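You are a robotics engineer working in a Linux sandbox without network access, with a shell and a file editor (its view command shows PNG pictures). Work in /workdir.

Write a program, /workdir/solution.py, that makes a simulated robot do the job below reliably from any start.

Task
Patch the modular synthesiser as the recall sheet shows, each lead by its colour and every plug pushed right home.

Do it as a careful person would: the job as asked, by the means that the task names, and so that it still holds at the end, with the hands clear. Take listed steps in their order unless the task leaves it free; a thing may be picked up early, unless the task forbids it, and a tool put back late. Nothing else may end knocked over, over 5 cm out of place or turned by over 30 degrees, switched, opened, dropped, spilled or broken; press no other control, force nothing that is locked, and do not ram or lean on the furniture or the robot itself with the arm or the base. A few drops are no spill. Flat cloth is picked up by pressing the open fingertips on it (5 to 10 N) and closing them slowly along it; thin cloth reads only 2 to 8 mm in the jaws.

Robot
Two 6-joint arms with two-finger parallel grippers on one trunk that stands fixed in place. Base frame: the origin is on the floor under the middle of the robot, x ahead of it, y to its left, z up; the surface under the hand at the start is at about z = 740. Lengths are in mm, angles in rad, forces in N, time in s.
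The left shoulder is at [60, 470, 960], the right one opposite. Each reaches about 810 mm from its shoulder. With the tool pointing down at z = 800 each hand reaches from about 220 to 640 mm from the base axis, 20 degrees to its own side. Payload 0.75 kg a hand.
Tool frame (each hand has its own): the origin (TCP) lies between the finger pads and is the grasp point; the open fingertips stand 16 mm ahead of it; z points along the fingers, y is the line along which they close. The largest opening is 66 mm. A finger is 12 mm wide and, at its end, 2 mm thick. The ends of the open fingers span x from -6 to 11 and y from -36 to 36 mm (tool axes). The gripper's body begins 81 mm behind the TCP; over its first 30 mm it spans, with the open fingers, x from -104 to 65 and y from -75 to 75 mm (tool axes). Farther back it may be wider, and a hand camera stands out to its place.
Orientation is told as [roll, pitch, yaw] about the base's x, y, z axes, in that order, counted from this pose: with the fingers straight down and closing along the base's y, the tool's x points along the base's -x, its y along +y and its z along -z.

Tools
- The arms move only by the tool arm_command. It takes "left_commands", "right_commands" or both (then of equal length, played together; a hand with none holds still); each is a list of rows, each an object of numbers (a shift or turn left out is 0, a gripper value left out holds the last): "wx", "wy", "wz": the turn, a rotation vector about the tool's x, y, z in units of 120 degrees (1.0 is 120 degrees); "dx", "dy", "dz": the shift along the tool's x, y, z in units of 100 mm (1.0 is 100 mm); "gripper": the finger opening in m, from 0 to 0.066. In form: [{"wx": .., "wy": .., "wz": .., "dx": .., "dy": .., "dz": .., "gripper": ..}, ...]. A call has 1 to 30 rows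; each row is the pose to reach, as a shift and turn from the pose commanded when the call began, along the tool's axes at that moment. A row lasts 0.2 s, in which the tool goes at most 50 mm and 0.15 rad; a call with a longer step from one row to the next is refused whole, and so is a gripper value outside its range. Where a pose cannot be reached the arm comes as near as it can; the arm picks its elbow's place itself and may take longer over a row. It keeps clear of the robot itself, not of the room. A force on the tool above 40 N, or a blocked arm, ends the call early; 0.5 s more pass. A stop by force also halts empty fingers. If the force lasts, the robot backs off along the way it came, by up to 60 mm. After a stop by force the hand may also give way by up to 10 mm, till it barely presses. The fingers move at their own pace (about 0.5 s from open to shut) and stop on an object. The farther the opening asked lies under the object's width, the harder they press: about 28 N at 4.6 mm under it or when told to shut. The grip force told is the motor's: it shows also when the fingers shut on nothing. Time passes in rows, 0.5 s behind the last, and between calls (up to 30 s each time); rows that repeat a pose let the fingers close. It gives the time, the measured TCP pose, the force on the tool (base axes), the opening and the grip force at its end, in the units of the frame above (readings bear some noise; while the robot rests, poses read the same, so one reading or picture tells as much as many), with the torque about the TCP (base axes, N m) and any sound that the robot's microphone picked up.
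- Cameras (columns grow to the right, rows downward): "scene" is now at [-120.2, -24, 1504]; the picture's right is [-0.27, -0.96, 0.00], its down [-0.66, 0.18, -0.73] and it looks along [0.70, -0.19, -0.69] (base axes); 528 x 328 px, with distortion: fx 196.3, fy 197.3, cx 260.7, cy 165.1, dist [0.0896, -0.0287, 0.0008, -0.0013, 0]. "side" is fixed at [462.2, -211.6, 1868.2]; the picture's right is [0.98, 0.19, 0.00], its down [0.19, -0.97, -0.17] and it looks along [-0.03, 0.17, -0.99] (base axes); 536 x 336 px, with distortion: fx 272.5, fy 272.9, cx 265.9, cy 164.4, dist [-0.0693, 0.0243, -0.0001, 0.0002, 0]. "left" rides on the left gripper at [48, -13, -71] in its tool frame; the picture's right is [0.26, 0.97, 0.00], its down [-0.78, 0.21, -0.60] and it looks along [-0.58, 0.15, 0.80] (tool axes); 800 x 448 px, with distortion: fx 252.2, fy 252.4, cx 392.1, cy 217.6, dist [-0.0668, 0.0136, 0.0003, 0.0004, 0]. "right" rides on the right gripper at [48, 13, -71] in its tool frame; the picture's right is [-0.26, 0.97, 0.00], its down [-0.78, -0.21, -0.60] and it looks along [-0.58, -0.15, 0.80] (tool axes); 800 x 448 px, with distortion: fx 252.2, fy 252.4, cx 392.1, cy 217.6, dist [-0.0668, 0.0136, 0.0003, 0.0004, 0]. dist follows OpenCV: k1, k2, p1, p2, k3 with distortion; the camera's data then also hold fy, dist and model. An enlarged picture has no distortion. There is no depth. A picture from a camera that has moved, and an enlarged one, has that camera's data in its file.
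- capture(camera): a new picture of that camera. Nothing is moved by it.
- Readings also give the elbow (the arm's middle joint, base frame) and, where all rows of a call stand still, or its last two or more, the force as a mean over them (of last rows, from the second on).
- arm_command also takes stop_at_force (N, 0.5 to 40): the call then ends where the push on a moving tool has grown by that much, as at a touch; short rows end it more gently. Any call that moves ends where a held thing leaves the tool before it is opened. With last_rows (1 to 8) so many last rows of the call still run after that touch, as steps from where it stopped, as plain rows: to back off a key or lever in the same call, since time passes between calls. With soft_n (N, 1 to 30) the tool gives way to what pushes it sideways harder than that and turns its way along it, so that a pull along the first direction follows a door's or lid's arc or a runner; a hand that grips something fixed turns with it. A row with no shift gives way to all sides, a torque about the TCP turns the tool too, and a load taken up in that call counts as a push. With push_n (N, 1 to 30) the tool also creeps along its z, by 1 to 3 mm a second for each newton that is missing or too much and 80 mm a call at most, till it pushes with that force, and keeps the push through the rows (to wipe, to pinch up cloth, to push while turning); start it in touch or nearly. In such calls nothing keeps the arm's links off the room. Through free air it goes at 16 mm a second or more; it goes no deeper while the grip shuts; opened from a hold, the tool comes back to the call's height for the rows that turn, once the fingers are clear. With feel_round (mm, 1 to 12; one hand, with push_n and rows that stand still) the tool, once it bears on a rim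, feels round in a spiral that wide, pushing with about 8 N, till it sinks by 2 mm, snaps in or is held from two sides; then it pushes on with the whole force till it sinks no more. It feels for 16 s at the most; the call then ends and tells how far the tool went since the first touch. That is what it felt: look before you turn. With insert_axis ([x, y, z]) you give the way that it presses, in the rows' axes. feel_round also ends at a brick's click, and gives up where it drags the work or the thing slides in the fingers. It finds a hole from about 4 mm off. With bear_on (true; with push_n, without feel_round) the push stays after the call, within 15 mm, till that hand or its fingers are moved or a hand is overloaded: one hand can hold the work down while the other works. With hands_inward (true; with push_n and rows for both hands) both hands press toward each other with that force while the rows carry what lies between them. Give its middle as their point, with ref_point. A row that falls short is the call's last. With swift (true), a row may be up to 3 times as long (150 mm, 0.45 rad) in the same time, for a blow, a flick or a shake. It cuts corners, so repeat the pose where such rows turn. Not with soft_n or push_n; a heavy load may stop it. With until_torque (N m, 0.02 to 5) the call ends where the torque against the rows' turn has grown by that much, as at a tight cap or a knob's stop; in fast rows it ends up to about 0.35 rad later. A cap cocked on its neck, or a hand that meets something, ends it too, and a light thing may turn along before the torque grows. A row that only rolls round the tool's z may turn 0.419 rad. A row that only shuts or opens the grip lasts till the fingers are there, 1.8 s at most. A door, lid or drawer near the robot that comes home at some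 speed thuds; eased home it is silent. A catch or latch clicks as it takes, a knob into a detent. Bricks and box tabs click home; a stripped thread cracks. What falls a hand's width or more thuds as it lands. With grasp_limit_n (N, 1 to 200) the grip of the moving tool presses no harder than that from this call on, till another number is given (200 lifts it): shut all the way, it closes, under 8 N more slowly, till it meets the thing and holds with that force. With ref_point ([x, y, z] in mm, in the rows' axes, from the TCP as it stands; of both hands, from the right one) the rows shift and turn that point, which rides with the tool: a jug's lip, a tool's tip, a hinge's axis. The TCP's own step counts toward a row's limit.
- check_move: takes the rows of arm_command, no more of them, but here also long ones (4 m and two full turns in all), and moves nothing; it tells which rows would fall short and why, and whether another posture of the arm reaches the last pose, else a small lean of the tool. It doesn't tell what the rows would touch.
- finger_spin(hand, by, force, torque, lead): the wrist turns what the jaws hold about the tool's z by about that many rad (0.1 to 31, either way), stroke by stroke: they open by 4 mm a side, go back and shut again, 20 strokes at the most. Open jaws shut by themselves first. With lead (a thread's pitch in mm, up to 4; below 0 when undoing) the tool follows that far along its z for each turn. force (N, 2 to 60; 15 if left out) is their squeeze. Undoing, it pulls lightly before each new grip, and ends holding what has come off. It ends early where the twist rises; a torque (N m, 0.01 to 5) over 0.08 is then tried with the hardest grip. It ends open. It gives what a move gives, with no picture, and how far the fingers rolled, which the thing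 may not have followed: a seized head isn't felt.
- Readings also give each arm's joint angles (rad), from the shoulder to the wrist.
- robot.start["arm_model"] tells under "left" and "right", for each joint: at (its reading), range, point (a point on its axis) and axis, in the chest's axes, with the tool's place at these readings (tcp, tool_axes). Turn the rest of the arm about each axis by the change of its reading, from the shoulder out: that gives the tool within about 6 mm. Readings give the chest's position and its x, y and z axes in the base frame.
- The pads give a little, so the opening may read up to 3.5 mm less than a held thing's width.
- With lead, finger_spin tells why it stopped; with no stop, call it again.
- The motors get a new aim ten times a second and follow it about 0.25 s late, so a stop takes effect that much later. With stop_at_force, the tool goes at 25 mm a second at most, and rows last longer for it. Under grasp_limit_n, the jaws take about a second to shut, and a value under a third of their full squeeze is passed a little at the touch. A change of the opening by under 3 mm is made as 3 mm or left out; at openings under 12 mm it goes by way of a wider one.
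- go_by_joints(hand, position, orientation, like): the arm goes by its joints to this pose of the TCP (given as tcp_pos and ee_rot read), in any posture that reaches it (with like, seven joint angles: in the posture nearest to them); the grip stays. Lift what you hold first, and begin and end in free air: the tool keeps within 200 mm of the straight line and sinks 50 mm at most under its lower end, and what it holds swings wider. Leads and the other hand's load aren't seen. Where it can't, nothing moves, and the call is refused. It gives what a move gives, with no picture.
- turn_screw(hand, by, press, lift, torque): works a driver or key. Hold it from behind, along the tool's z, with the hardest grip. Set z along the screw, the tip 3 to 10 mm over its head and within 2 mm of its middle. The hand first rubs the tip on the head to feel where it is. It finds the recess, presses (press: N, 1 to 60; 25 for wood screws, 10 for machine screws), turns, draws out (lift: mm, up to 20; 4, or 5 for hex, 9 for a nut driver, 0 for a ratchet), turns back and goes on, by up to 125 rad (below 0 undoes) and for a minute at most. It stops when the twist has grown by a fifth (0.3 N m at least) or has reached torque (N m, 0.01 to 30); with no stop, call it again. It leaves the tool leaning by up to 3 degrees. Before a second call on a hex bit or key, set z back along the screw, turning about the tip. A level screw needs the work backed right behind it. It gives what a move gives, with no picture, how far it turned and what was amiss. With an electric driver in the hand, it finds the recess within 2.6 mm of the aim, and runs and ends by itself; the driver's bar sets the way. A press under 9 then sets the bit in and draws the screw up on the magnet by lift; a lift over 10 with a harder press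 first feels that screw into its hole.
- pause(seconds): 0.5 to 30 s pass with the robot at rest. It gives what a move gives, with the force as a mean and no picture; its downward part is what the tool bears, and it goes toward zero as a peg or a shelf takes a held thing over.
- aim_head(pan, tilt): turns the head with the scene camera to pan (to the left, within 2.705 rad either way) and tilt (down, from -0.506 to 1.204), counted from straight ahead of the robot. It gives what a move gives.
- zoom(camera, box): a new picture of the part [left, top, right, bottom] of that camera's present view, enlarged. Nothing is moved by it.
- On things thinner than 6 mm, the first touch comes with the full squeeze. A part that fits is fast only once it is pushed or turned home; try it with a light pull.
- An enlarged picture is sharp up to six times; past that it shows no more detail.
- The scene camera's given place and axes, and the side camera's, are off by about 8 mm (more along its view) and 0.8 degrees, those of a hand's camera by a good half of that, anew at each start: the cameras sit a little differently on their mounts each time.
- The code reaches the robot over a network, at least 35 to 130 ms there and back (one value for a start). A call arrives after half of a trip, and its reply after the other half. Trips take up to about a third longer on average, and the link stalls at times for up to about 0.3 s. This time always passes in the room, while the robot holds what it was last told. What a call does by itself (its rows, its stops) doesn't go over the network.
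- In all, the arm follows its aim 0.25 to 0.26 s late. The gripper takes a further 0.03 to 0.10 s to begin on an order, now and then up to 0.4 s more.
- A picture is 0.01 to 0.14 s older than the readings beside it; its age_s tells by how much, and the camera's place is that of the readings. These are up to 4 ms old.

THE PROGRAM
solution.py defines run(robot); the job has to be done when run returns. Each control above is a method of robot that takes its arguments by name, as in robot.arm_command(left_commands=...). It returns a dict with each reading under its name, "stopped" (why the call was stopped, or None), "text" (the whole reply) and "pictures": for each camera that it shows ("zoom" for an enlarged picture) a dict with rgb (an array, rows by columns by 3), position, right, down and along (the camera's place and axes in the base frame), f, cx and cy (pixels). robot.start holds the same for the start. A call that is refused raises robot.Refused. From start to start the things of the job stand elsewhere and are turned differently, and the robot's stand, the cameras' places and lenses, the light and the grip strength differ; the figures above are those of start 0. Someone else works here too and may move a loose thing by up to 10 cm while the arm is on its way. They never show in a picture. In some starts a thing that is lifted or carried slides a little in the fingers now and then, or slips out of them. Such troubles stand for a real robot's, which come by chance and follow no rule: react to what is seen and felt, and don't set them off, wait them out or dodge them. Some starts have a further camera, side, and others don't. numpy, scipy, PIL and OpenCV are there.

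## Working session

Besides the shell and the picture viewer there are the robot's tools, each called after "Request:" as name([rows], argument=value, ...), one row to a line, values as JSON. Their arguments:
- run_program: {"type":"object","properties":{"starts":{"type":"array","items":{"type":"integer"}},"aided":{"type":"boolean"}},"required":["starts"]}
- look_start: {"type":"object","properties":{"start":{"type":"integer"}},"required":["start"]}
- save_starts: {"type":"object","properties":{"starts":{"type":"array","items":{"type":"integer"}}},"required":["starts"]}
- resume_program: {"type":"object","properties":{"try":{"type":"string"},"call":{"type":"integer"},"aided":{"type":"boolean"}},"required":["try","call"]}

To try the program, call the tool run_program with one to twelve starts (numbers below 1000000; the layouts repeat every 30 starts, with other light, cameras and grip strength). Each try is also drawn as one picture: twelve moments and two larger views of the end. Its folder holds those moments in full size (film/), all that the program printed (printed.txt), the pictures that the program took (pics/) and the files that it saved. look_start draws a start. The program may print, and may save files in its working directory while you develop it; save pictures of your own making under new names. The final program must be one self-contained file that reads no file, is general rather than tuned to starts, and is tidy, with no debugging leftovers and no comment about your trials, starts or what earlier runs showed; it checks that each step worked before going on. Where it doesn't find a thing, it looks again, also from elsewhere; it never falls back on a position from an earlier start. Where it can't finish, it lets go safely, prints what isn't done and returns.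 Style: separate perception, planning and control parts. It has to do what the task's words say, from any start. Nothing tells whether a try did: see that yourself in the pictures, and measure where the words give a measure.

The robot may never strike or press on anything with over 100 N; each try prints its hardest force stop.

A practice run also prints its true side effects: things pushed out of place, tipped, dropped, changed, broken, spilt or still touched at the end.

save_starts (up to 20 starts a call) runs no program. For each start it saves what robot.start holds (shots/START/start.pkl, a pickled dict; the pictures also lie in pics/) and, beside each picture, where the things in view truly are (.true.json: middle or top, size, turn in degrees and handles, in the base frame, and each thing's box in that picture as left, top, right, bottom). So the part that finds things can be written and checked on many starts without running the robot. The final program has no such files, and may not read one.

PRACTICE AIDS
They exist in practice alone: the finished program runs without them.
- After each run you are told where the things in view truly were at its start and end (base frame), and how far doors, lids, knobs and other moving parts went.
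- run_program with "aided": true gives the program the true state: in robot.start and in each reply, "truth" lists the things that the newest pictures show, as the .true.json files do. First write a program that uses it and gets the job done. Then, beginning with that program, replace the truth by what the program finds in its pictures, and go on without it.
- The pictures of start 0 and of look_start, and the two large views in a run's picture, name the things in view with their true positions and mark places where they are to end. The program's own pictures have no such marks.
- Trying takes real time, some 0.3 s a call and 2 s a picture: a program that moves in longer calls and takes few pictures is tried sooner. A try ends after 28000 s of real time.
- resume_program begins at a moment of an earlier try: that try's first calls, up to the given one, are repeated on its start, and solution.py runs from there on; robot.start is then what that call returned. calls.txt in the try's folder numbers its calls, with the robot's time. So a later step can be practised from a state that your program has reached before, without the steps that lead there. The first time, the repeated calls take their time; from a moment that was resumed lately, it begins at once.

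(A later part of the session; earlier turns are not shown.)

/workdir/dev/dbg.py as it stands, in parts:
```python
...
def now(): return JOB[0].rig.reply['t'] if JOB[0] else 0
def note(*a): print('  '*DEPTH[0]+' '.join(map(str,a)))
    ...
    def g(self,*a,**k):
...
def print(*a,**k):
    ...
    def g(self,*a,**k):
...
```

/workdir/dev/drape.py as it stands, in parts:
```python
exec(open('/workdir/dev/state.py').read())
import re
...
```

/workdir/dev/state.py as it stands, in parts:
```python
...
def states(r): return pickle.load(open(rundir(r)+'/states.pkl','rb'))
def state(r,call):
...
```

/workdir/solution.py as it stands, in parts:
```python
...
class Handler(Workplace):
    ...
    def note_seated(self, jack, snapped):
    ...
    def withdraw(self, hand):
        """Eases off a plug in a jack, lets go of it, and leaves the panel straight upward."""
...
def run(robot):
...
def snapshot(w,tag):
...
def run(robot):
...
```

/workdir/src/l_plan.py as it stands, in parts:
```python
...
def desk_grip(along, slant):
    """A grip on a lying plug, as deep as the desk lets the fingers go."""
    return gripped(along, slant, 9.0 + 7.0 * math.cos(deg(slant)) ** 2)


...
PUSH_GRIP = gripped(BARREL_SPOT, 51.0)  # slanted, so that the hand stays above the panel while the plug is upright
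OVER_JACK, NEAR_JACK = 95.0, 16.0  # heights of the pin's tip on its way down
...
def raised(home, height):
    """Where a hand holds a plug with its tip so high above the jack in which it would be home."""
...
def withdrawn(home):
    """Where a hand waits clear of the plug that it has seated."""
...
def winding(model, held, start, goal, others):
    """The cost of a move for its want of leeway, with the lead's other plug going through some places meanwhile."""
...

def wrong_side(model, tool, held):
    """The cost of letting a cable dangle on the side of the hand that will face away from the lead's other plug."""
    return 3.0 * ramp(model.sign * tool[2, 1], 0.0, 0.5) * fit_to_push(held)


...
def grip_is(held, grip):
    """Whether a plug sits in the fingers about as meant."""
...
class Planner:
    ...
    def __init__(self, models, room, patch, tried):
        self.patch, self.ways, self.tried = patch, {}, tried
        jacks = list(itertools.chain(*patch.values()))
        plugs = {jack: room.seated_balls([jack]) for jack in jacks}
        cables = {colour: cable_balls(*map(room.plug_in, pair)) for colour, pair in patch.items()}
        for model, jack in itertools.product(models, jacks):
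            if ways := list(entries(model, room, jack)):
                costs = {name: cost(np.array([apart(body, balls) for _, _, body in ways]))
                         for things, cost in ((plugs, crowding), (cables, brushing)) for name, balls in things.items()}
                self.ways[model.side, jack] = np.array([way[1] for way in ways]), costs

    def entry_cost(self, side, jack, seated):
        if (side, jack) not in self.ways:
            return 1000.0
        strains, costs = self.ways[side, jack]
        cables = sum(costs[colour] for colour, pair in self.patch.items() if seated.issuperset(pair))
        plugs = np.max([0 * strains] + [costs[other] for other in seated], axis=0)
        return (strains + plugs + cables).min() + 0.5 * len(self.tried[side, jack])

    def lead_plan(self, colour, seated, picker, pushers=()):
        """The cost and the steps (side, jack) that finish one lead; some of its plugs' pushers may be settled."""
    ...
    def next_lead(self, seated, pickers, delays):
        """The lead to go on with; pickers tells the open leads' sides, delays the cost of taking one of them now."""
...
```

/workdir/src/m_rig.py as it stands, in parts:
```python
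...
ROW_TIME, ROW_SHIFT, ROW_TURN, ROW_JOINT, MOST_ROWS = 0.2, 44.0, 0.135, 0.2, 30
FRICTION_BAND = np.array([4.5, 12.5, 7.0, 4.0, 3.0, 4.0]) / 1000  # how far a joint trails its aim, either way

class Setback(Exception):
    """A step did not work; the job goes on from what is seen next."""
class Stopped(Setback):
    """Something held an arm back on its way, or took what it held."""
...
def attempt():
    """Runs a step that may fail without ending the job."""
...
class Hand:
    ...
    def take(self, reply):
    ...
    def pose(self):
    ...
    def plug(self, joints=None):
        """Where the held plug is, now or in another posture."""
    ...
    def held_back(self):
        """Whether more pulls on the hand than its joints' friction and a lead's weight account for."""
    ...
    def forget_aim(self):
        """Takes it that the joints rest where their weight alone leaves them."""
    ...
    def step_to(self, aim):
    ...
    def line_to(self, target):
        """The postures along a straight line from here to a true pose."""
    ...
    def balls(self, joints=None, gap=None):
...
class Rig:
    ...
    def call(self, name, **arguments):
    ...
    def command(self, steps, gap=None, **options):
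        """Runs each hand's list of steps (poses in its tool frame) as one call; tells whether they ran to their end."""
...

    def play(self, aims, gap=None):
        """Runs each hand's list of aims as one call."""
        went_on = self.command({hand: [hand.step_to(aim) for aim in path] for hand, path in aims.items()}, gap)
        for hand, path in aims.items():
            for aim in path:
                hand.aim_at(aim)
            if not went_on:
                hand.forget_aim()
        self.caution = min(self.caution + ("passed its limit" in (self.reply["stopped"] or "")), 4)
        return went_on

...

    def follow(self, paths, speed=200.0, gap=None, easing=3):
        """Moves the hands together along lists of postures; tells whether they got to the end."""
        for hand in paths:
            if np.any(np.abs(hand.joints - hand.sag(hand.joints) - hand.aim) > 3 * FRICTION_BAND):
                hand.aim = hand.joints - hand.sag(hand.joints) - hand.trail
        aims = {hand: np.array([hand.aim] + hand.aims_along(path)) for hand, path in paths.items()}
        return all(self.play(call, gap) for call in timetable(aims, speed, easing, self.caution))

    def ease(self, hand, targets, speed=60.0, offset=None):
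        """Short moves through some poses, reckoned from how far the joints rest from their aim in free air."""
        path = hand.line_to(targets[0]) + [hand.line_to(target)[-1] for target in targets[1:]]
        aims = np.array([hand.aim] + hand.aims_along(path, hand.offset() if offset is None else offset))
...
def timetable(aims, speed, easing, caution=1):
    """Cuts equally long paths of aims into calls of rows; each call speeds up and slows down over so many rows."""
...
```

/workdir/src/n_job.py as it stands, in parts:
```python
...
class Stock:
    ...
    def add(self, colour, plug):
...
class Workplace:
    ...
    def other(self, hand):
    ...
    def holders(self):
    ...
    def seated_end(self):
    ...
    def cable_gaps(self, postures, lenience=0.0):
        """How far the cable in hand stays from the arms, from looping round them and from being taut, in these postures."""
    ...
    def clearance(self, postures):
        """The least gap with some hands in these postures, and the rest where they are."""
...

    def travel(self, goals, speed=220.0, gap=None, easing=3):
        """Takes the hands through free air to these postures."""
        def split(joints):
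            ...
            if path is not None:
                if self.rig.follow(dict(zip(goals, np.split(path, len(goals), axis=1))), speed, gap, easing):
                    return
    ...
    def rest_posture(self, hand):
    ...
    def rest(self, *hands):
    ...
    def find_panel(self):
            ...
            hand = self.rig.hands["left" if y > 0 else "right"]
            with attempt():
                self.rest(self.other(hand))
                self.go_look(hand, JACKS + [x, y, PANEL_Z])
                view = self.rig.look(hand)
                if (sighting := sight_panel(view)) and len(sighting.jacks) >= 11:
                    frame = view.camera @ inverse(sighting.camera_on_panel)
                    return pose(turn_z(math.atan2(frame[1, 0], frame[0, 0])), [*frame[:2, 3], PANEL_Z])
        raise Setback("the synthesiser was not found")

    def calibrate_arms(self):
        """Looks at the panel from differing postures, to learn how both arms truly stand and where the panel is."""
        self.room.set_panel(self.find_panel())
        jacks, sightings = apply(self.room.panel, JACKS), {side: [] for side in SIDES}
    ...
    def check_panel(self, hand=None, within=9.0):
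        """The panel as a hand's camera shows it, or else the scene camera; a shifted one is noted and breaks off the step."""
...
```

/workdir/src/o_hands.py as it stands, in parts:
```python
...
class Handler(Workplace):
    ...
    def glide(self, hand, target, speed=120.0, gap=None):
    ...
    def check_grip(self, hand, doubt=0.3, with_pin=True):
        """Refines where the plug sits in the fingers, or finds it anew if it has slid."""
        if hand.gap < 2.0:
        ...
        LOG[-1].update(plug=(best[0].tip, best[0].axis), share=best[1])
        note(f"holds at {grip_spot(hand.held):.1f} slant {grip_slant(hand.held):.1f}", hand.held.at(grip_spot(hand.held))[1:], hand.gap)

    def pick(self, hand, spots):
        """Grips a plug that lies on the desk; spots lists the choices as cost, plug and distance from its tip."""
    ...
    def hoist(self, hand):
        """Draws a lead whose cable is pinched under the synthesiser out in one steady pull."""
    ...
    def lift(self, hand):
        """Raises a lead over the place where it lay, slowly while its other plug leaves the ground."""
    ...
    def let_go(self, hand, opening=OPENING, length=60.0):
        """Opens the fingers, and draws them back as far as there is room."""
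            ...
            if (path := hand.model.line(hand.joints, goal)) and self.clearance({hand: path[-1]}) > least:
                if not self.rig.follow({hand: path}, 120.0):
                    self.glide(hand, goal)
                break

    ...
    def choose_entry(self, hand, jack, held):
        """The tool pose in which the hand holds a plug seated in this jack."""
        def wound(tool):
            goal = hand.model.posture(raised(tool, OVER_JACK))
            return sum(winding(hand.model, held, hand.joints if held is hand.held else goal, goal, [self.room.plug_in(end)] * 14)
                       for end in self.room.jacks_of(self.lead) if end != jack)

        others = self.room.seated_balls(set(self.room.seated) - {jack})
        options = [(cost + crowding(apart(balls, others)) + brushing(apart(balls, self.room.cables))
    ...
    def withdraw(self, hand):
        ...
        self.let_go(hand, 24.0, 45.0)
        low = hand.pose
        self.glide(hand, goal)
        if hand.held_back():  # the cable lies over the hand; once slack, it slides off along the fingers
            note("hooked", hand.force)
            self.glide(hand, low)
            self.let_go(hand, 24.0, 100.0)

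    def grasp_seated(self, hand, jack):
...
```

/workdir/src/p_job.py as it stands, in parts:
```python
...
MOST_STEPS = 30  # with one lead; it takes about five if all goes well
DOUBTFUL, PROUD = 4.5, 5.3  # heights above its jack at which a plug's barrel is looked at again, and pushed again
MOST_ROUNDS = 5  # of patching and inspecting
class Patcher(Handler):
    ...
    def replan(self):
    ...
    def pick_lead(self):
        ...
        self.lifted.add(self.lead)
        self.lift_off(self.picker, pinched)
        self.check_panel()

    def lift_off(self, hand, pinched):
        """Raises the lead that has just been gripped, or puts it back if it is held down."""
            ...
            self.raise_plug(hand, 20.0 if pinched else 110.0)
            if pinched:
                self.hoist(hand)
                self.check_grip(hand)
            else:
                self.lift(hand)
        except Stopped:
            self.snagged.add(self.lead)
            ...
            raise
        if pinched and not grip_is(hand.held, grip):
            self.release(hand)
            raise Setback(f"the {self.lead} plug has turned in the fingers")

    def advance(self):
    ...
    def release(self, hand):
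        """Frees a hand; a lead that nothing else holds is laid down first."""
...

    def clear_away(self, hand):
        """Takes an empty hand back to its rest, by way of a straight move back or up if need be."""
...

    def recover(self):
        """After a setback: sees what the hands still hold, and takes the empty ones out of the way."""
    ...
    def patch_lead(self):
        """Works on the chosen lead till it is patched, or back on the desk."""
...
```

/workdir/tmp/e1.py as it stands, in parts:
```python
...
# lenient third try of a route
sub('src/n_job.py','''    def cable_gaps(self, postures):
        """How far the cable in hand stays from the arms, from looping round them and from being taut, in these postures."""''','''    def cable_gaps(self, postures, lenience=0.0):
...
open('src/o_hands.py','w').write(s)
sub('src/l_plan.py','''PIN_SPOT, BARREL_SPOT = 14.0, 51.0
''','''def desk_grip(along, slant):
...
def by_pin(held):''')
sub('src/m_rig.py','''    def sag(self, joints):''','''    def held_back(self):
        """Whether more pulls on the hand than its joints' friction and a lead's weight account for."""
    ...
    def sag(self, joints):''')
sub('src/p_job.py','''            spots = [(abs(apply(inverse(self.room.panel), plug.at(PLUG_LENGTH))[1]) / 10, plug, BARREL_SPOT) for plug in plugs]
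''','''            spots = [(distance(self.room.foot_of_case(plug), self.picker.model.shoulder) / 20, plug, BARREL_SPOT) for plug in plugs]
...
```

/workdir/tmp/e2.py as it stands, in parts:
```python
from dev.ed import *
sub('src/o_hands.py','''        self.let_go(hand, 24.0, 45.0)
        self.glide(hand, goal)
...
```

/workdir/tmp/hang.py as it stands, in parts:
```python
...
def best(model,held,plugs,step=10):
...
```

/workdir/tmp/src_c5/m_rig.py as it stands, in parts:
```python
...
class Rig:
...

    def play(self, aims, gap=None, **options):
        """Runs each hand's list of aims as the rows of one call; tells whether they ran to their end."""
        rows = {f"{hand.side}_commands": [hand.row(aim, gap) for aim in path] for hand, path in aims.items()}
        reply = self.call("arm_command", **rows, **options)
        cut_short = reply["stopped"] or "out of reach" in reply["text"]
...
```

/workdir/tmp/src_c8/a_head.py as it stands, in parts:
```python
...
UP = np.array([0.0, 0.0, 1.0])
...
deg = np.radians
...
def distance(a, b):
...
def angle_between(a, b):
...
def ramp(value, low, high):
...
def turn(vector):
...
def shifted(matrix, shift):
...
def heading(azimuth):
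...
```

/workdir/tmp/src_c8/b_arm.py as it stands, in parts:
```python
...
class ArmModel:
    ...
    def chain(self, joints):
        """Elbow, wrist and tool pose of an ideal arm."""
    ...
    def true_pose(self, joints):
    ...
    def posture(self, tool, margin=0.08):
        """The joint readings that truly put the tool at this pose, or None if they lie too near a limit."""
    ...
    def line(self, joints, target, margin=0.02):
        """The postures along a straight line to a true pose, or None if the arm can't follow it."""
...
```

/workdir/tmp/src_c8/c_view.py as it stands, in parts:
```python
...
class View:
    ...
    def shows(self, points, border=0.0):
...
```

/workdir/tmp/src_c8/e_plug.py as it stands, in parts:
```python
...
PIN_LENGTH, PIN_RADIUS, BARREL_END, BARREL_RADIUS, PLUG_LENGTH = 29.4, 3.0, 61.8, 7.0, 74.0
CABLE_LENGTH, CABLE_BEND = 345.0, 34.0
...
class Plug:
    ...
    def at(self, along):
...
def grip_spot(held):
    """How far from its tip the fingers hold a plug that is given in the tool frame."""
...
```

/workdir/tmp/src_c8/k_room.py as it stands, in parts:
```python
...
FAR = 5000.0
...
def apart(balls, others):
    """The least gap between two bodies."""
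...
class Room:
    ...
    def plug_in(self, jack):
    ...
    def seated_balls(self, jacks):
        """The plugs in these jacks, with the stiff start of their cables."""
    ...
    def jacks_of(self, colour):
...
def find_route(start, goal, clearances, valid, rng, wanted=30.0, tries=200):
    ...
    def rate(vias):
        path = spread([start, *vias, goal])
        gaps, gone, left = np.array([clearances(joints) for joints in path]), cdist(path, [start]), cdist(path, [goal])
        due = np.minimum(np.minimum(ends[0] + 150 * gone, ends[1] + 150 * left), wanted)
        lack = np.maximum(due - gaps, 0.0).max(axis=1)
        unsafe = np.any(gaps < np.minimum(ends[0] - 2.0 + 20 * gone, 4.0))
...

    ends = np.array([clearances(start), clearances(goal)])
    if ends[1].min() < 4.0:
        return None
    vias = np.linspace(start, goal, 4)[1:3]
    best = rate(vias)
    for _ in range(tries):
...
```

```bash
cd /workdir && sed -n '/>patch_lead yellow t=1382/,$p' runs/060_start118/printed.txt | grep -E ">|azimuth|standing|empty|inspected|setback|push" | cut -c1-220 | tail -32; echo; sed -n '/>patch_lead blue t=846/,/>patch_lead blue t=907/p;/>patch_lead blue t=975/,$p' runs/060_start128/printed.txt | grep -E ">|azimuth|lying|holds|setback|probe|push|STOP|HEARD|panel check.*\].*\]" | cut -c1-130 | head -48
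```

```text
  standing yellow 0.59 [-1.1  1.1  5.7] [-0.1  0.1]
  standing yellow 0.72 [-1.5 -0.3  6.1] [1.6 0.3]
  standing green 0.84 [-2.3  0.2  6.5] [2.1 0.6]
  standing yellow 0.88 [-1.6 -1.3  7.5] [1.2 1. ]
  standing yellow 0.75 [-0.1 -2.1  7.1] [0.5 0.6]
  standing green 0.78 [-0.2  3.2  1.2] [ 1.  -2.3]
  standing yellow 0.82 [-0.1  3.8  2.8] [ 1.3 -1.8]
  standing yellow 0.80 [0.  4.1 5.1] [ 1.2 -1.6]
  standing green 0.83 [-1.1 -0.5  5.2] [1.  0.9]
  standing yellow 0.84 [-0.5 -1.8  6.1] [1.2 1.5]
  standing yellow 0.77 [ 0.8 -2.3  5.5] [0.7 1.8]
  standing green 0.86 [-1.4  2.1  2.8] [ 1.8 -0.8]
  standing yellow 0.69 [-1.   1.7  5.9] [-0.4  0.2]
  standing yellow 0.71 [-2.1  0.6  6.7] [1.1 0.1]
  standing green 0.84 [-1.3  1.9  4.1] [ 1.5 -0. ]
  standing yellow 0.65 [-1.5  0.9  5.4] [1.2 0.5]
  standing yellow 0.72 [-0.8 -0.4  6.9] [0.2 0.2]
  inspected {4: [4.6, 6.5, 1.2, 5.2, 2.8, 4.1], 10: [3.8], 7: [3.0], 9: [2.1], 11: [-2.0], 12: [1.5], 3: [1.3], 13: [-0.6], 1: [0.7], 6: [3.6], 2: [5.7, 7.5, 2.8, 6.1, 5.9, 5.4], 0: [6.1, 7.1, 5.1, 5.5, 6.7, 6.9]} {}
>reseat yellow left 0 t=1777 c=1141
  standing yellow 0.83 [1.5 1.8 0.8] [ 0.  -0.4]
  push 8 0.6 [-2.4  5.2  8.1] False
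  push 14 0.5 [-2.4  3.4 13.4] False
  push 19 0.6 [-2.5  2.1 17.9] False
  push 24 0.5 [-3.3  3.1 24.6] False
  push 29 0.3 [-3.5  2.3 29.8] False
  push 30 -0.9 [-3.9  1.4 32. ] False
  push 30 -2.3 [-2.5 -2.3 31.8] False
  push 30 -5.1 [-2.1 -3.2 33. ] False
>reseat yellow left 2 t=1817 c=1161
  standing yellow 0.95 [-0.5  1.   0.6] [ 0.1 -0.5]
setback: the left hand was stopped (stopped in row 4 (left hand): the force on the tool passed its limit at 45 N (the readings are from after the stop); the commanded pose is now the measured one)
FAILED 1850.8 RuntimeError('too many setbacks') ['run:2617', 'job:2614', 'work:2518']

>patch_lead blue t=846 c=549
  >pick blue left t=848 c=550
    holds at 13.2 slant -91.8 [0.5 5.9] 4.9
  holds at 13.2 slant -92.1 [0.5 5.9] 4.9
  >lift blue left t=861 c=562
    HEARD heard: thud
  panel check 0.08 [-1. -3.] 0.44 [40.8 18.5] 14.2
setback: the synthesiser has been shifted
  >recover blue t=874 c=570
setback: the blue plug does not show in the left hand
    >lay_down blue left t=874 c=571
>take_stock blue left False t=894 c=585
  lying left {'yellow': [[414, 317, 747], [454, 288, 747]], 'blue': [[496, 170, 749]]} {'yellow': 0.0, 'blue': 0.0}
>take_stock blue right False t=900 c=589
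  lying right {} {}
>patch_lead blue t=907 c=594
>patch_lead blue t=975 c=666
  >pick blue left t=977 c=667
    holds at 13.4 slant -87.5 [-0.  11.2] 4.9
  holds at 13.4 slant -87.7 [ 0.4 11.3] 4.9
  >lift blue left t=988 c=678
  >hang blue left t=1001 c=682
  holds at 13.3 slant -87.7 [ 0.5 11. ] 4.9
  >take blue right 3 t=1006 c=684
    holds at 51.2 slant 50.7 [0.2 3.6] 12.2
  >insert blue right 3 t=1020 c=696
    azimuth 20 [ 1.1  0.9  1.2 -1.1  0.6  1.6]
    holds at 50.9 slant 51.1 [0.2 3.9] 12.2
    holds at 13.3 slant -87.8 [ 0.3 11.2] 4.9
    holds at 50.9 slant 51.2 [0.2 3.9] 12.2
    probe [1.4 1.1 3.9] [0.3 1.7 7.8]
    probe [1.1 0.9 3.9] [2.1 2.7 4.5]
    probe [1.2 0.9 3.9] [1.4 1.6 6.2]
    probe [-0.7  0.7  3.5] [-2.3 -0.5  6.2]
    probe [-0.7  0.6  3.5] [-2.9 -2.8  5.8]
    probe [0.6 1.4 3.4] [-1.4 -1.8  9.2]
    probe [-2.  -0.1  0.7] [-0.3  1.3  1.3]
    probe [-2.2  0.2 -2.5] [-1.7 -3.4 -0.2]
    probe [-1.4  0.7 -2.9] [-3.3 -4.3  2.9]
    probe [-1.3  0.5 -4.8] [-2.6 -5.3  1.9]
    push 8 24.2 [-2.9 -2.5  6.3] False
    push 14 23.5 [-2.7 -2.2 11.3] False
    >draw_out blue right 3 t=1062 c=727
      STOPPED stopped in row 13 (right hand): the arm was blocked; the commanded pose is now the measure
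setback: the right hand was stopped (stopped in row 13 (right hand): the arm was blocked; the commanded pose is now the measured o
  >recover blue t=1065 c=732
    holds at 13.3 slant -87.8 [ 0.3 11.2] 4.9
    holds at 51.2 slant 45.4 [0.1 7. ] 12.2
```

```bash
cd /workdir && sed -n '/>insert blue right 13 t=1291/,$p' runs/060_start132/printed.txt | head -12 | cut -c1-120; cat > tmp/q1.py <<'EOF'
exec(open('/workdir/dev/state.py').read())
w=state('60.132',752); w.replan(); L,R=w.hands
print(w.room.panel[:3,3],'start',np.round([w.clearance({R:R.joints}),*w.cable_gaps({})],1),R.plug().at(69),L.pose[:3,3])
home=w.choose_entry(R,13,R.held); g={R:R.model.posture(raised(home,OVER_JACK))}
print('goal',np.round([w.clearance(g),*w.cable_gaps(g)],1),R.plug(g[R]).at(69))
for s in np.linspace(0,1,5):
    q={R:R.joints+(g[R]-R.joints)*s}; b=R.balls(q[R]); print(np.round([w.clearance(q),*w.cable_gaps(q)],0),round(apart(b,w.room.plugs)),round(apart(b,w.room.cables)))
print(w.clearance({L:w.rest_posture(L)}), np.abs(L.joints-w.rest_posture(L)).max())
EOF
python3 tmp/q1.py
```

```text
  >insert blue right 13 t=1291 c=748
    chose at 0.12
    azimuth 96 [ 0.9  0.8  1.5  1.3  0.6 -1.8]
setback: no clear way was found
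  >recover blue t=1291 c=752
    grip#253 right 0.3 0.90
    holds at 50.9 slant 53.0 [0.2 6.1] 12.2
    panel check 0.36 [0. 0.]
  plan blue [('right', 13)]
  >insert blue right 13 t=1291 c=754
    chose at 0.12
    azimuth 96 [ 0.9  0.8  1.5  1.3  0.6 -1.8]
[316.58 212.65 800.  ] start [ 48.8 230.6  69.1 124.6  -1.8] [349.99  40.87 963.55] [ 323.5   450.27 1058.2 ]
goal [ 26.8 214.8  73.1 107.   28.8] [345.07  75.58 964.  ]
[ 49. 231.  69. 125.  -2.] 57 39
[ 48. 227.  71. 134.  18.] 70 38
[ 31. 220.  66. 130.  39.] 78 21
[ 51. 210.  68. 118.  50.] 60 41
[ 27. 215.  73. 107.  29.] 45 17
93.53742747414611 0.06621965155214449
```

```bash
cd /workdir && cat > tmp/e3.py <<'EOF'
from dev.ed import *
# --- draping
sub('src/l_plan.py','''def wrong_side(model, tool, held):''','''def draping(home, other):
    """The cost of seating a plug with its lead's other one behind the hand: the cable would lie over the gripper, and catch on it."""
    return 5.0 * ramp(angle_between(-home[:3, 2] * [1, 1, 0], (other.tip - home[:3, 3]) * [1, 1, 0]), deg(82), deg(55))


def wrong_side(model, tool, held):''')
sub('src/l_plan.py','''        jacks = list(itertools.chain(*patch.values()))
        plugs = {jack: room.seated_balls([jack]) for jack in jacks}
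''','''        self.mates = {jack: mate for pair in patch.values() for jack, mate in itertools.permutations(pair)}
        plugs = {jack: room.seated_balls([jack]) for jack in self.mates}
''')
sub('src/l_plan.py','itertools.product(models, jacks):','itertools.product(models, self.mates):')
sub('src/l_plan.py','''                self.ways[model.side, jack] = np.array([way[1] for way in ways]), costs
''','''                drapes = np.array([draping(tool, room.plug_in(self.mates[jack])) for tool, _, _ in ways])
                self.ways[model.side, jack] = np.array([way[1] for way in ways]), drapes, costs
''')
sub('src/l_plan.py','strains, costs = self.ways[side, jack]','strains, drapes, costs = self.ways[side, jack]')
sub('src/l_plan.py','return (strains + plugs + cables).min()','return (strains + drapes * (self.mates[jack] in seated) + plugs + cables).min()')
sub('src/o_hands.py','''            goal = hand.model.posture(raised(tool, OVER_JACK))
            return sum(winding(hand.model, held, hand.joints if held is hand.held else goal, goal, [self.room.plug_in(end)] * 14)
                       for end in self.room.jacks_of(self.lead) if end != jack)
''','''            goal = hand.model.posture(raised(tool, OVER_JACK))
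            start = hand.joints if held is hand.held else goal
            return sum(winding(hand.model, held, start, goal, [mate] * 14) + draping(tool, mate)
                       for mate in map(self.room.plug_in, set(self.room.jacks_of(self.lead)) - {jack}))
''')
# --- gaps that a move does not change
sub('src/k_room.py','''        gaps, gone, left = np.array([clearances(joints) for joints in path]), cdist(path, [start]), cdist(path, [goal])
''','''        gaps, gone, left = np.array([clearances(joints) for joints in path])[:, matter], cdist(path, [start]), cdist(path, [goal])
''')
sub('src/k_room.py','''    ends = np.array([clearances(start), clearances(goal)])
    if ends[1].min() < 4.0:
''','''    ends = np.array([clearances(start), clearances(goal)])
    matter = (ends[0] != ends[1]) | (ends[0] > 10.0)  # a narrow gap between things that stay put is none of the route's business
    ends = ends[:, matter]
    if ends[1].min(initial=FAR) < 4.0:
''')
sub('src/k_room.py','np.maximum(due - gaps, 0.0).max(axis=1)','np.max(due - gaps, axis=1, initial=0.0)')
# --- slanted picks
sub('src/l_plan.py','9.0 + 7.0 * math.cos','9.0 + 14.0 * math.cos')
EOF
PYTHONPATH=. python3 tmp/e3.py; cat > tmp/q3.py <<'EOF'
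exec(open('/workdir/dev/state.py').read())
for d in sorted(glob.glob('runs/0[56]0_start*')+glob.glob('runs/049_start*')):
    r=d[6:8]+'.'+d.split('start')[1]; S=states(r); w=state(r,min(k[0] for k in S)); w.tried_entries=collections.defaultdict(list); w.replan(); P=w.planner
    pick=dict(yellow='left',blue='left',red='left',white='right',green='right',purple='right'); seated=set(); out=''; tot=0
    while pick:
        c=P.next_lead(seated,pick,{k:0 for k in pick}); cost,steps=P.lead_plan(c,seated,pick.pop(c)); tot+=cost
        (s1,j1),(s2,j2)=steps; st,dr,costs=P.ways[s2,j2]; seated.add(j1)
        full=P.entry_cost(s2,j2,seated); P.ways[s2,j2]=(st,dr*1000,costs); clean=P.entry_cost(s2,j2,seated); P.ways[s2,j2]=(st,dr,costs); seated.add(j2)
        out+=f' {c[0]}:{s1[0]}{j1}{s2[0]}{j2} {cost:.1f}'+('!' if clean>full+0.01 else '')
    print(r,w.room.panel[:2,3].round(),out,round(tot,1))
EOF
python3 tmp/q3.py | grep -v chose
```

```text
49.47 [351.  10.]  y:l0r2 0.5 g:l4l10 0.2 w:l6l1 0.7 r:r7r9 0.3 b:r3r13 0.3 p:r11r12 0.9 3.0
49.48 [356. -51.]  y:r0r2 0.3 g:l4l10 0.3 w:l6l1 0.7 r:r7r9 0.3 b:r3r13 0.3 p:r11r12 1.0 2.9
49.49 [302.   5.]  g:l10l4 0.3 y:l0r2 0.6 w:l6l1 0.8 r:r7r9 0.6 p:r11r12 1.0 b:l3r13 0.7 4.0
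49.50 [400.  46.]  g:l10l4 0.2 y:l2l0 0.9 w:l6l1 0.7 r:r7r9 0.3 b:l3r13 0.5 p:l11r12 0.5 3.1
49.51 [311. -92.]  g:l10l4 0.5 y:r0r2 0.2 w:r6l1 1.1 r:r7r9 0.4 b:l3r13 1.2 p:r11r12 1.1 4.4
49.52 [421. -88.]  g:r10l4 0.6 y:r0r2 0.3 w:r6l1 0.9 r:r7r9 0.3 b:r3r13 0.3 p:r11r12 0.9 3.3
49.53 [485. -95.]  y:l0r2 0.6 g:r4r10 0.8 w:r6l1 0.9 r:r7r9 0.3 b:r3r13 0.3 p:r11r12 0.9 3.7
49.54 [468.   1.]  g:l10l4 0.4 y:l2l0 0.8 w:l6l1 0.8 r:r7r9 0.2 b:l3r13 0.5 p:l11r12 0.5 3.3
49.55 [ 445. -111.]  g:l4r10 0.8 y:r0r2 0.3 w:r6l1 0.9 r:r7r9 0.3 b:r3r13 0.3 p:r11r12 0.9 3.5
49.56 [ 388. -146.]  g:l4r10 0.8 y:r0r2 0.2 w:r6l1 0.9 r:r7r9 0.3 b:r3r13 0.3 p:r11r12 1.0 3.6
49.57 [308.  -1.]  y:r0r2 0.4 g:l10l4 0.5 w:l6l1 0.7 r:r7r9 0.6 p:r11r12 1.1 b:r3r13 0.5 3.7
49.59 [441. -96.]  g:l4r10 0.7 y:r0r2 0.3 w:r6l1 0.9 r:r7r9 0.3 b:r3r13 0.3 p:r11r12 0.9 3.4
50.102 [420.  57.]  y:l0l2 0.9 g:l4l10 0.2 w:l6l1 0.7 r:r7r9 0.3 b:l3r13 0.5 p:l11r12 0.5 3.0
50.60 [458. -51.]  g:l4r10 0.6 y:l0r2 0.5 w:r6l1 0.9 r:r7r9 0.3 p:r11r12 0.9 b:r3r13 0.3 3.4
50.62 [285. -55.]  g:l10l4 0.3 y:r0r2 0.3 w:l6l1 1.0 r:r7r9 0.5 p:r11r12 1.1 b:l3r13 5.1 8.2
50.70 [389.  -6.]  y:l0r2 0.6 g:l4l10 0.3 w:l6l1 0.7 r:r7r9 0.3 b:r3r13 0.3 p:l11r12 0.5 2.6
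50.73 [423.   9.]  y:l0r2 0.7 g:l4l10 0.3 w:l6l1 0.7 r:r7r9 0.3 b:r3r13 0.5 p:l11r12 0.5 3.0
50.77 [351.  10.]  y:l0r2 0.5 g:l4l10 0.2 w:l6l1 0.7 r:r7r9 0.3 b:r3r13 0.3 p:r11r12 0.9 3.0
50.80 [400.  46.]  g:l10l4 0.2 y:l2l0 0.9 w:l6l1 0.7 r:r7r9 0.3 b:l3r13 0.5 p:l11r12 0.5 3.1
50.85 [ 446. -110.]  g:l4r10 0.8 y:r0r2 0.3 w:r6l1 0.9 r:r7r9 0.3 b:r3r13 0.3 p:r11r12 0.9 3.5
50.86 [ 387. -145.]  g:l4r10 0.8 y:r0r2 0.2 w:r6l1 0.9 r:r7r9 0.3 b:r3r13 0.3 p:r11r12 1.0 3.6
50.88 [361. -55.]  g:l10l4 0.4 y:r0r2 0.3 w:r6l1 0.9 r:r7r9 0.3 b:r3r13 0.3 p:l11r12 0.6 2.8
50.98 [396. -48.]  y:r0r2 0.4 g:l10l4 0.4 w:r6l1 0.9 r:r7r9 0.3 b:r3r13 0.3 p:l11r12 0.6 2.8
50.99 [392.  12.]  y:l0r2 0.6 g:l4l10 0.3 w:l6l1 0.7 r:r7r9 0.2 b:r3r13 0.3 p:l11r12 0.5 2.6
60.100 [388.  -6.]  y:l0r2 0.6 g:l4l10 0.3 w:l6l1 0.7 r:r7r9 0.3 b:r3r13 0.3 p:l11r12 0.5 2.6
60.115 [ 446. -110.]  g:l4r10 0.8 y:r0r2 0.3 w:r6l1 0.9 r:r7r9 0.3 b:r3r13 0.3 p:r11r12 0.9 3.5
60.118 [361. -55.]  g:l10l4 0.4 y:r0r2 0.3 w:r6l1 0.9 r:r7r9 0.3 b:r3r13 0.3 p:l11r12 0.6 2.8
60.128 [396. -48.]  y:r0r2 0.4 g:l10l4 0.4 w:r6l1 0.9 r:r7r9 0.3 b:r3r13 0.3 p:l11r12 0.6 2.8
60.129 [392.  12.]  y:l0r2 0.6 g:l4l10 0.3 w:l6l1 0.7 r:r7r9 0.2 b:r3r13 0.3 p:l11r12 0.5 2.6
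60.132 [420.  57.]  y:l0l2 0.9 g:l4l10 0.2 w:l6l1 0.7 r:r7r9 0.3 b:l3r13 0.5 p:l11r12 0.5 3.0
60.61 [370. -99.]  g:l4r10 0.5 y:r0r2 0.3 w:r6l1 1.0 r:r7r9 0.3 b:r3r13 0.3 p:l11r12 0.9 3.2
60.63 [316. -55.]  g:l10l4 0.3 y:r0r2 0.2 w:l6l1 1.0 r:r7r9 0.3 b:r3r13 0.6 p:r11r12 1.0 3.5
60.65 [341. -83.]  g:l10l4 0.5 y:r0r2 0.2 w:r6l1 0.9 r:r7r9 0.3 b:r3r13 0.3 p:l11r12 0.8 3.1
60.67 [388. -44.]  g:l10l4 0.4 y:r0r2 0.4 w:r6l1 0.9 r:r7r9 0.3 b:r3r13 0.3 p:l11r12 0.6 2.9
60.71 [380. -59.]  g:l10l4 0.4 y:r0r2 0.3 w:r6l1 0.9 r:r7r9 0.3 b:r13r3 0.3 p:l11r12 0.6 2.8
60.74 [420.  50.]  y:l0l2 0.9 g:l4l10 0.2 w:l6l1 0.7 r:r7r9 0.2 b:l3r13 0.5 p:l11r12 0.5 3.0
```

```bash
cd /workdir && cat > tmp/e4.py <<'EOF'
from dev.ed import *
# --- rig: options
sub('src/m_rig.py','''    def play(self, aims, gap=None):
        """Runs each hand's list of aims as one call."""
        went_on = self.command({hand: [hand.step_to(aim) for aim in path] for hand, path in aims.items()}, gap)
''','''    def play(self, aims, gap=None, **options):
        """Runs each hand's list of aims as one call."""
        went_on = self.command({hand: [hand.step_to(aim) for aim in path] for hand, path in aims.items()}, gap, **options)
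''')
sub('src/m_rig.py','def follow(self, paths, speed=200.0, gap=None, easing=3):','def follow(self, paths, speed=200.0, gap=None, easing=3, **options):')
sub('src/m_rig.py','all(self.play(call, gap) for call in timetable(aims, speed, easing, self.caution))','all(self.play(call, gap, **options) for call in timetable(aims, speed, easing, self.caution))')
sub('src/m_rig.py','''    def ease(self, hand, targets''','''    def feel_along(self, paths, gap=None):
        """Follows paths slowly; if something tugs at a hand, goes back till that has eased. Tells whether they got to the end."""
        paths = {hand: np.vstack([hand.joints, path]) for hand, path in paths.items()}
        if self.follow({hand: path[1:] for hand, path in paths.items()}, 100.0, gap, 2, stop_at_force=TUG):
            return True
        if self.reply["stopped"]:
            reached = np.argmin(sum(distance(path, hand.joints) for hand, path in paths.items()))
            behind = np.max([[distance(hand.model.true_pose(joints)[:3, 3], hand.pose[:3, 3]) for joints in path[:reached + 1]]
                             for hand, path in paths.items()], axis=0)
            stop, first = self.reply["stopped"], max(np.flatnonzero(behind > 60.0), default=0)
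            note("tug", [(hand.side, hand.pose[:3, 3], hand.force) for hand in paths])
            self.follow({hand: path[first:reached + 1][::-1] for hand, path in paths.items()}, 60.0)
            raise Stopped(f"something holds a hand back ({stop})")
        return False

    def ease(self, hand, targets''')
sub('src/m_rig.py','''FRICTION_BAND =''','''TUG = 10.0  # in N; a careful move ends where the force has grown so much
FRICTION_BAND =''')
# --- travel
sub('src/n_job.py','''    def travel(self, goals''','''    def among_cables(self, hand, joints):
        """Whether a cable that is fast at both ends could lie on the hand in this posture."""
        spans = [[self.room.plug_in(jack) for jack in self.room.jacks_of(colour)] for colour in self.patch]
        spans += [[self.seated_end(), holder.plug()] for holder in self.holders() if holder is not hand and self.seated_end()]
        balls = hand.balls(joints)
        return any((sum(distance(balls[:, :3], plug.at(PLUG_LENGTH)) - balls[:, 3] for plug in span)).min() < CABLE_LENGTH + 50.0
                   for span in spans if len(span) == 2)

    def move(self, paths, speed=120.0, gap=None, easing=3):
        """Follows paths, feeling the way as long as a hand is among the cables; tells whether they got to the end."""
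        wary = max(len(list(itertools.takewhile(functools.partial(self.among_cables, hand), path))) for hand, path in paths.items())
        near, far = ({hand: path[part] for hand, path in paths.items() if len(path[part])} for part in (slice(wary), slice(wary, None)))
        return (not near or self.rig.feel_along(near, gap)) and (not far or self.rig.follow(far, speed, gap, easing))

    def travel(self, goals''')
sub('src/n_job.py','if self.rig.follow(dict(zip(goals, np.split(path','if self.move(dict(zip(goals, np.split(path')
sub('src/o_hands.py','''                if not self.rig.follow({hand: path}, 120.0):
                    self.glide(hand, goal)
''','''                if not self.move({hand: path}):
                    self.glide(hand, goal)
''')
sub('src/o_hands.py','''        low = hand.pose
        self.glide(hand, goal)
        if hand.held_back():  # the cable lies over the hand; once slack, it slides off along the fingers
            note("hooked", hand.force)
            self.glide(hand, low)
            self.let_go(hand, 24.0, 100.0)
''','''        self.move({hand: hand.line_to(goal)})

    def slip_out(self, hand, azimuth):
        """Draws the hand out of a cable's loop toward an azimuth, with its trailing side tipped down."""
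        way = heading(azimuth)
        for dip, length, rise in itertools.product(deg([45, 25, 0]), (150.0, 100.0), (20.0, 60.0)):
            goal = pose(turn(dip * np.cross(way, UP)) @ hand.pose[:3, :3], hand.pose[:3, 3] + length * way + rise * UP)
            least = min(self.clearance({hand: hand.joints}) - 2.0, 4.0)
            if (path := hand.model.line(hand.joints, goal)) and min(self.clearance({hand: joints}) for joints in path) > least:
                note("slip", round(np.degrees(azimuth)), round(np.degrees(dip)), length, rise)
                self.move({hand: path})
                return
        raise Setback(f"the {hand.side} hand has no room to slip out")
''')
s=open('src/p_job.py').read(); a=s.index('    def clear_away('); b=s.index('    def recover(')
s=s[:a]+'''    def ways_out(self, hand):
        """Moves that may get an empty hand clear: out of a loop to one side after another, or straight back or up."""
        yield lambda: None
        if self.among_cables(hand, hand.joints):
            ahead = math.atan2(hand.pose[1, 2], hand.pose[0, 2])
            plugs = [self.room.jack(jack) for jack in self.room.jacks_of(self.lead) or self.room.seated]
            away = np.copysign(1.0, (hand.pose[:3, 3] - np.mean(plugs, axis=0)) @ heading(ahead + np.pi / 2))
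            for angle in (90, -90, 180, 45, 135, -135, -45, 90, -90):
                yield functools.partial(self.slip_out, hand, ahead + away * deg(angle))
        yield lambda: self.let_go(hand, max(hand.gap, 24.0))
        yield lambda: self.glide(hand, shifted(hand.pose, 60.0 * UP))
        yield lambda: self.glide(hand, shifted(hand.pose, 120.0 * UP), 30.0)

    def clear_away(self, hand):
        """Takes an empty hand back to its rest, by one way out or another."""
        for move in self.ways_out(hand):
            with attempt():
                move()
                self.rest(hand)
                return

'''+s[b:]
s=s.replace('''                with attempt():
                    self.let_go(hand, max(hand.gap, 24.0))
                self.clear_away(hand)
''','''                with attempt():
                    self.let_go(hand, max(hand.gap, 24.0))
                self.clear_away(hand)
''')
s=s.replace('''            if pinched:
                self.hoist(hand)
                self.check_grip(hand)
            else:
                self.lift(hand)
''','''            (self.hoist if pinched else self.lift)(hand)
''')
s=s.replace('''        if pinched and not grip_is(hand.held, grip):
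            self.release(hand)
            raise Setback(f"the {self.lead} plug has turned in the fingers")
''','''        with attempt():
            self.check_panel()
        if pinched and not self.still_holds(hand, grip):
            self.release(hand)
            raise Setback(f"the {self.lead} plug has turned in the fingers")

    def still_holds(self, hand, grip):
        """Whether the plug plainly shows where the fingers gripped it."""
        with attempt():
            return self.check_grip(hand) > 0.7 and grip_is(hand.held, grip)
        return False
''')
s=s.replace('''        self.lift_off(self.picker, pinched)
        self.check_panel()
''','''        self.lift_off(self.picker, pinched)
''')
s=s.replace('''        with attempt():
            self.check_panel()
        if pinched and not''','''        with attempt():
            self.check_panel()
        self.replan()
        if pinched and not''')
s=s.replace('DOUBTFUL, PROUD = 4.5, 5.3 ','DOUBTFUL, PROUD = 5.0, 6.5 ')
open('src/p_job.py','w').write(s)
sub('src/o_hands.py','''        """Refines where the plug sits in the fingers, or finds it anew if it has slid."""''','''        """Refines where the plug sits in the fingers, or finds it anew if it has slid; tells how well it shows."""''')
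sub('src/o_hands.py','''hand.held.at(grip_spot(hand.held))[1:], hand.gap)
''','''hand.held.at(grip_spot(hand.held))[1:], hand.gap)
        return best[1]
''')
EOF
PYTHONPATH=. python3 tmp/e4.py; cat > dev/ex28.py <<'EOF'

def draping(*a): return 0.0
def job(w,tag):
    global TUG
    w.patch_lead(); note('PANEL',w.room.panel[:3,3]); L,R=w.hands
    # false stops: free moves at several thresholds
    for hand,jack in ((R,9),(L,1),(R,0),(R,13),(L,3)):
        home=w.choose_entry(hand,jack,PUSH_GRIP); top=hand.model.posture(withdrawn(home))
        for th in (5,7,9):
            with attempt():
                w.travel({hand:top},gap=24.); w.glide(hand,shifted(home,45*UP)); t=now()
                a=w.rig.follow({hand:hand.line_to(withdrawn(home))},100.,None,2,stop_at_force=th); f=hand.force
                b=w.rig.follow({hand:np.linspace(hand.joints,w.rest_posture(hand),20)[1:13]},100.,None,2,stop_at_force=th)
                note('guard',hand.side,jack,th,a,f,b,hand.force,round(now()-t))
                if a and b: break
        w.rest(hand)
EOF
python3 dev/res.py 60.65 118 ex28
```

```text
2702 solution.py
060_start65 (118, 'advance') 199482
```

Request:
resume_program(try="060_start65", call=118)

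```text
start 65: the program ran to its end; ended at 370 s after 55 calls; force stops 0; side effects: none; picture: runs/061_start65/film.png
truly, at the start (base frame, mm): yellow patch lead middle [329.0, 228.0, 743.0]; yellow patch plug middle [454.0, 256.0, 747.0], turned 93.0 degrees; yellow patch plug middle [456.0, 211.0, 747.0], turned 93.0 degrees; white patch lead middle [314.0, -430.0, 743.0]; white patch plug middle [440.0, -411.0, 747.0], turned 88.0 degrees; white patch plug middle [439.0, -456.0, 747.0], turned 88.0 degrees; blue patch lead middle [310.0, 160.0, 743.0]; blue patch plug middle [437.0, 173.0, 747.0], turned 86.0 degrees; blue patch plug middle [434.0, 128.0, 747.0], turned 86.0 degrees; green patch lead middle [279.0, -344.0, 743.0]; green patch plug middle [403.0, -310.0, 747.0], turned 95.0 degrees; green patch plug middle [407.0, -354.0, 747.0], turned 95.0 degrees; red patch lead middle [344.0, 344.0, 743.0]; red patch plug middle [471.0, 361.0, 747.0], turned 87.0 degrees; red patch plug middle [469.0, 316.0, 747.0], turned 87.0 degrees; purple patch lead middle [279.0, -540.0, 743.0]
truly, at the end (base frame, mm): yellow patch lead middle [329.0, 228.0, 743.0]; yellow patch plug middle [454.0, 256.0, 747.0], turned 93.0 degrees; yellow patch plug middle [456.0, 211.0, 747.0], turned 93.0 degrees; white patch lead middle [314.0, -430.0, 743.0]; white patch plug middle [440.0, -411.0, 747.0], turned 88.0 degrees; white patch plug middle [439.0, -456.0, 747.0], turned 88.0 degrees; blue patch lead middle [310.0, 160.0, 743.0]; blue patch plug middle [437.0, 173.0, 747.0], turned 86.0 degrees; blue patch plug middle [434.0, 128.0, 747.0], turned 86.0 degrees; green patch lead middle [407.0, -126.0, 910.0]; green patch plug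 middle [387.0, -59.0, 808.0], turned -89.0 degrees; green patch plug middle [347.0, -172.0, 808.0], turned -152.0 degrees; red patch lead middle [344.0, 344.0, 743.0]; red patch plug middle [471.0, 361.0, 747.0], turned 87.0 degrees; red patch plug middle [469.0, 316.0, 747.0], turned 87.0 degrees; purple patch lead middle [279.0, -540.0, 743.0]
se at 0.15
guard left 3 5 True [-0.6 -0.5 -1.8] True [ 1.8 -1.9  0.1] 20
                                                                                                                                                                                                                                                                                                                                                                                                                                                                                                                                                                                                                                                                                                                                                                                                                                                                                                                                                                                                                                                                                                                                                                                                                                                                                                                                                                                                                                                                                                                                                                                                                                                                                                                                                                                                                                                                                                                                                                                                                                                          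                                                                                                                                                                                                                                                                                                                                                                                                                                      
seated 2 t 369.9 real 158
```

```bash
cd /workdir; grep -v "chose at\|grip#\|probe\|push" runs/061_start65/printed.txt | cut -c1-200 | head -40
```

```text
>patch_lead green t=198 c=118
  plan green [('left', 10)]
  >insert green left 10 t=198 c=118
    azimuth -84 [ 1.   1.   1.   0.8  0.4 -1.1]
    holds at 51.9 slant 48.5 [0.2 4.1] 12.4
    panel check 0.53 [0. 0.]
    panel check 0.21 [-2.9 -1.2]
    jack 0.68 [-1.2  0.1  0.8]
    holds at 51.8 slant 48.5 [0.2 4.1] 12.4
PANEL [341.2 -82.5 800. ]
guard right 9 5 True [ 0.3  0.  -1.6] True [2.7 0.2 0.3] 12
guard left 1 5 True [ 0.4  0.3 -1.4] True [ 1.8 -2.2 -0.1] 18
guard right 0 5 True [1.7 3.6 0.2] True [ 1.9  1.1 -0.4] 22
guard right 13 5 True [-1.6  0.6 -2.1] True [ 0.4 -0.8 -1.2] 10
guard left 3 5 True [-0.6 -0.5 -1.8] True [ 1.8 -1.9  0.1] 20
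                                                                                                                                                                                                        
seated 2 t 369.9 real 158
```

```bash
cd /workdir && sed -i 's/^TUG = 10.0/TUG = 8.0/' src/m_rig.py && cat > dev/ex29.py <<'EOF'

def job(w,tag):
    side,jack=EXP; hand=w.rig.hands[side]; st=w.rig.robot.start
    w.rig.reply=st
    for h in w.hands: h.take(st); h.forget_aim()
    w.note_seated(jack,True); before=w.room.panel
    try:
        w.withdraw(hand); w.rest(hand)
    except Setback as s:
        print('setback:',s); snapshot(w,'caught'); w.recover()
    note('at',hand.pose[:3,3],hand.force)
    with attempt(): w.check_panel()
    note('moved',w.room.panel[:3,3]-before[:3,3])
EOF
cat > dev/hk.sh <<'EOF'
#!/bin/bash
# hk.sh run.start statecall side jack
cd /workdir; python3 dev/res.py $1 $2 ex29; echo "EXP=('$3',$4)" >> solution.py
EOF
chmod +x dev/hk.sh; dev/hk.sh 60.65 118 left 10
```

```text
2699 solution.py
060_start65 (118, 'advance') 199482
```

Request:
resume_program(try="060_start65", call=136)

```text
start 65: the program ran to its end; ended at 260 s after 19 calls; force stops 0; side effects: none; picture: runs/062_start65/film.png
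truly, at the start (base frame, mm): yellow patch lead middle [329.0, 228.0, 743.0]; yellow patch plug middle [454.0, 256.0, 747.0], turned 93.0 degrees; yellow patch plug middle [456.0, 211.0, 747.0], turned 93.0 degrees; white patch lead middle [314.0, -430.0, 743.0]; white patch plug middle [440.0, -411.0, 747.0], turned 88.0 degrees; white patch plug middle [439.0, -456.0, 747.0], turned 88.0 degrees; blue patch lead middle [310.0, 160.0, 743.0]; blue patch plug middle [437.0, 173.0, 747.0], turned 86.0 degrees; blue patch plug middle [434.0, 128.0, 747.0], turned 86.0 degrees; green patch lead middle [279.0, -344.0, 743.0]; green patch plug middle [403.0, -310.0, 747.0], turned 95.0 degrees; green patch plug middle [407.0, -354.0, 747.0], turned 95.0 degrees; red patch lead middle [344.0, 344.0, 743.0]; red patch plug middle [471.0, 361.0, 747.0], turned 87.0 degrees; red patch plug middle [469.0, 316.0, 747.0], turned 87.0 degrees; purple patch lead middle [279.0, -540.0, 743.0]
truly, at the end (base frame, mm): yellow patch lead middle [329.0, 228.0, 743.0]; yellow patch plug middle [454.0, 256.0, 747.0], turned 93.0 degrees; yellow patch plug middle [456.0, 211.0, 747.0], turned 93.0 degrees; white patch lead middle [314.0, -430.0, 743.0]; white patch plug middle [440.0, -411.0, 747.0], turned 88.0 degrees; white patch plug middle [439.0, -456.0, 747.0], turned 88.0 degrees; blue patch lead middle [310.0, 160.0, 743.0]; blue patch plug middle [437.0, 173.0, 747.0], turned 86.0 degrees; blue patch plug middle [434.0, 128.0, 747.0], turned 86.0 degrees; green patch lead middle [400.0, -119.0, 917.0]; green patch plug middle [387.0, -59.0, 808.0], turned -89.0 degrees; green patch plug middle [347.0, -172.0, 808.0], turned -152.0 degrees; red patch lead middle [344.0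, 344.0, 743.0]; red patch plug middle [471.0, 361.0, 747.0], turned 87.0 degrees; red patch plug middle [469.0, 316.0, 747.0], turned 87.0 degrees; purple patch lead middle [279.0, -540.0, 743.0]
.5  432.1 1062.2] [1.7 0.1 0.8]
panel check 0.65 [0. 0.]
moved [0. 0. 0.]
                                                                                                                                                                                                                                                                                                                                                                                                                                                                                                                                                                                                                                                                                                                                                                                                                                                                                                                                                                                                                                                                                                                                                                                                                                                                                                                                                                                                                                                                                                                                                                                                                                                                                                                                                                                                                                                                                                                                                                                                                                                                                                                                                                                                                 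                                                                                                                                                                                                                                                                               
seated 2 t 258.4 real 53
```

```bash
cd /workdir; cat $(ls -d runs/* | tail -1)/printed.txt | grep -v "chose at\|grip#" | cut -c1-200 | head -40
```

```text
STOPPED stopped in row 7 (left hand): the force on the tool changed by as much as was asked; the c
tug [('left', array([ 335.5, -124.5,  906.8]), array([ 0.7, -2.7, -3.3]))]
setback: something holds a hand back (stopped in row 7 (left hand): the force on the tool changed by as much as was asked; the commanded pose now lies on the row's line, as far along as the tool got)
>recover green t=243 c=127
  panel check 0.64 [0. 0.]
at [ 329.5  432.1 1062.2] [1.7 0.1 0.8]
panel check 0.65 [0. 0.]
moved [0. 0. 0.]
                                                                                                                                                                                                        
seated 2 t 258.4 real 53
```

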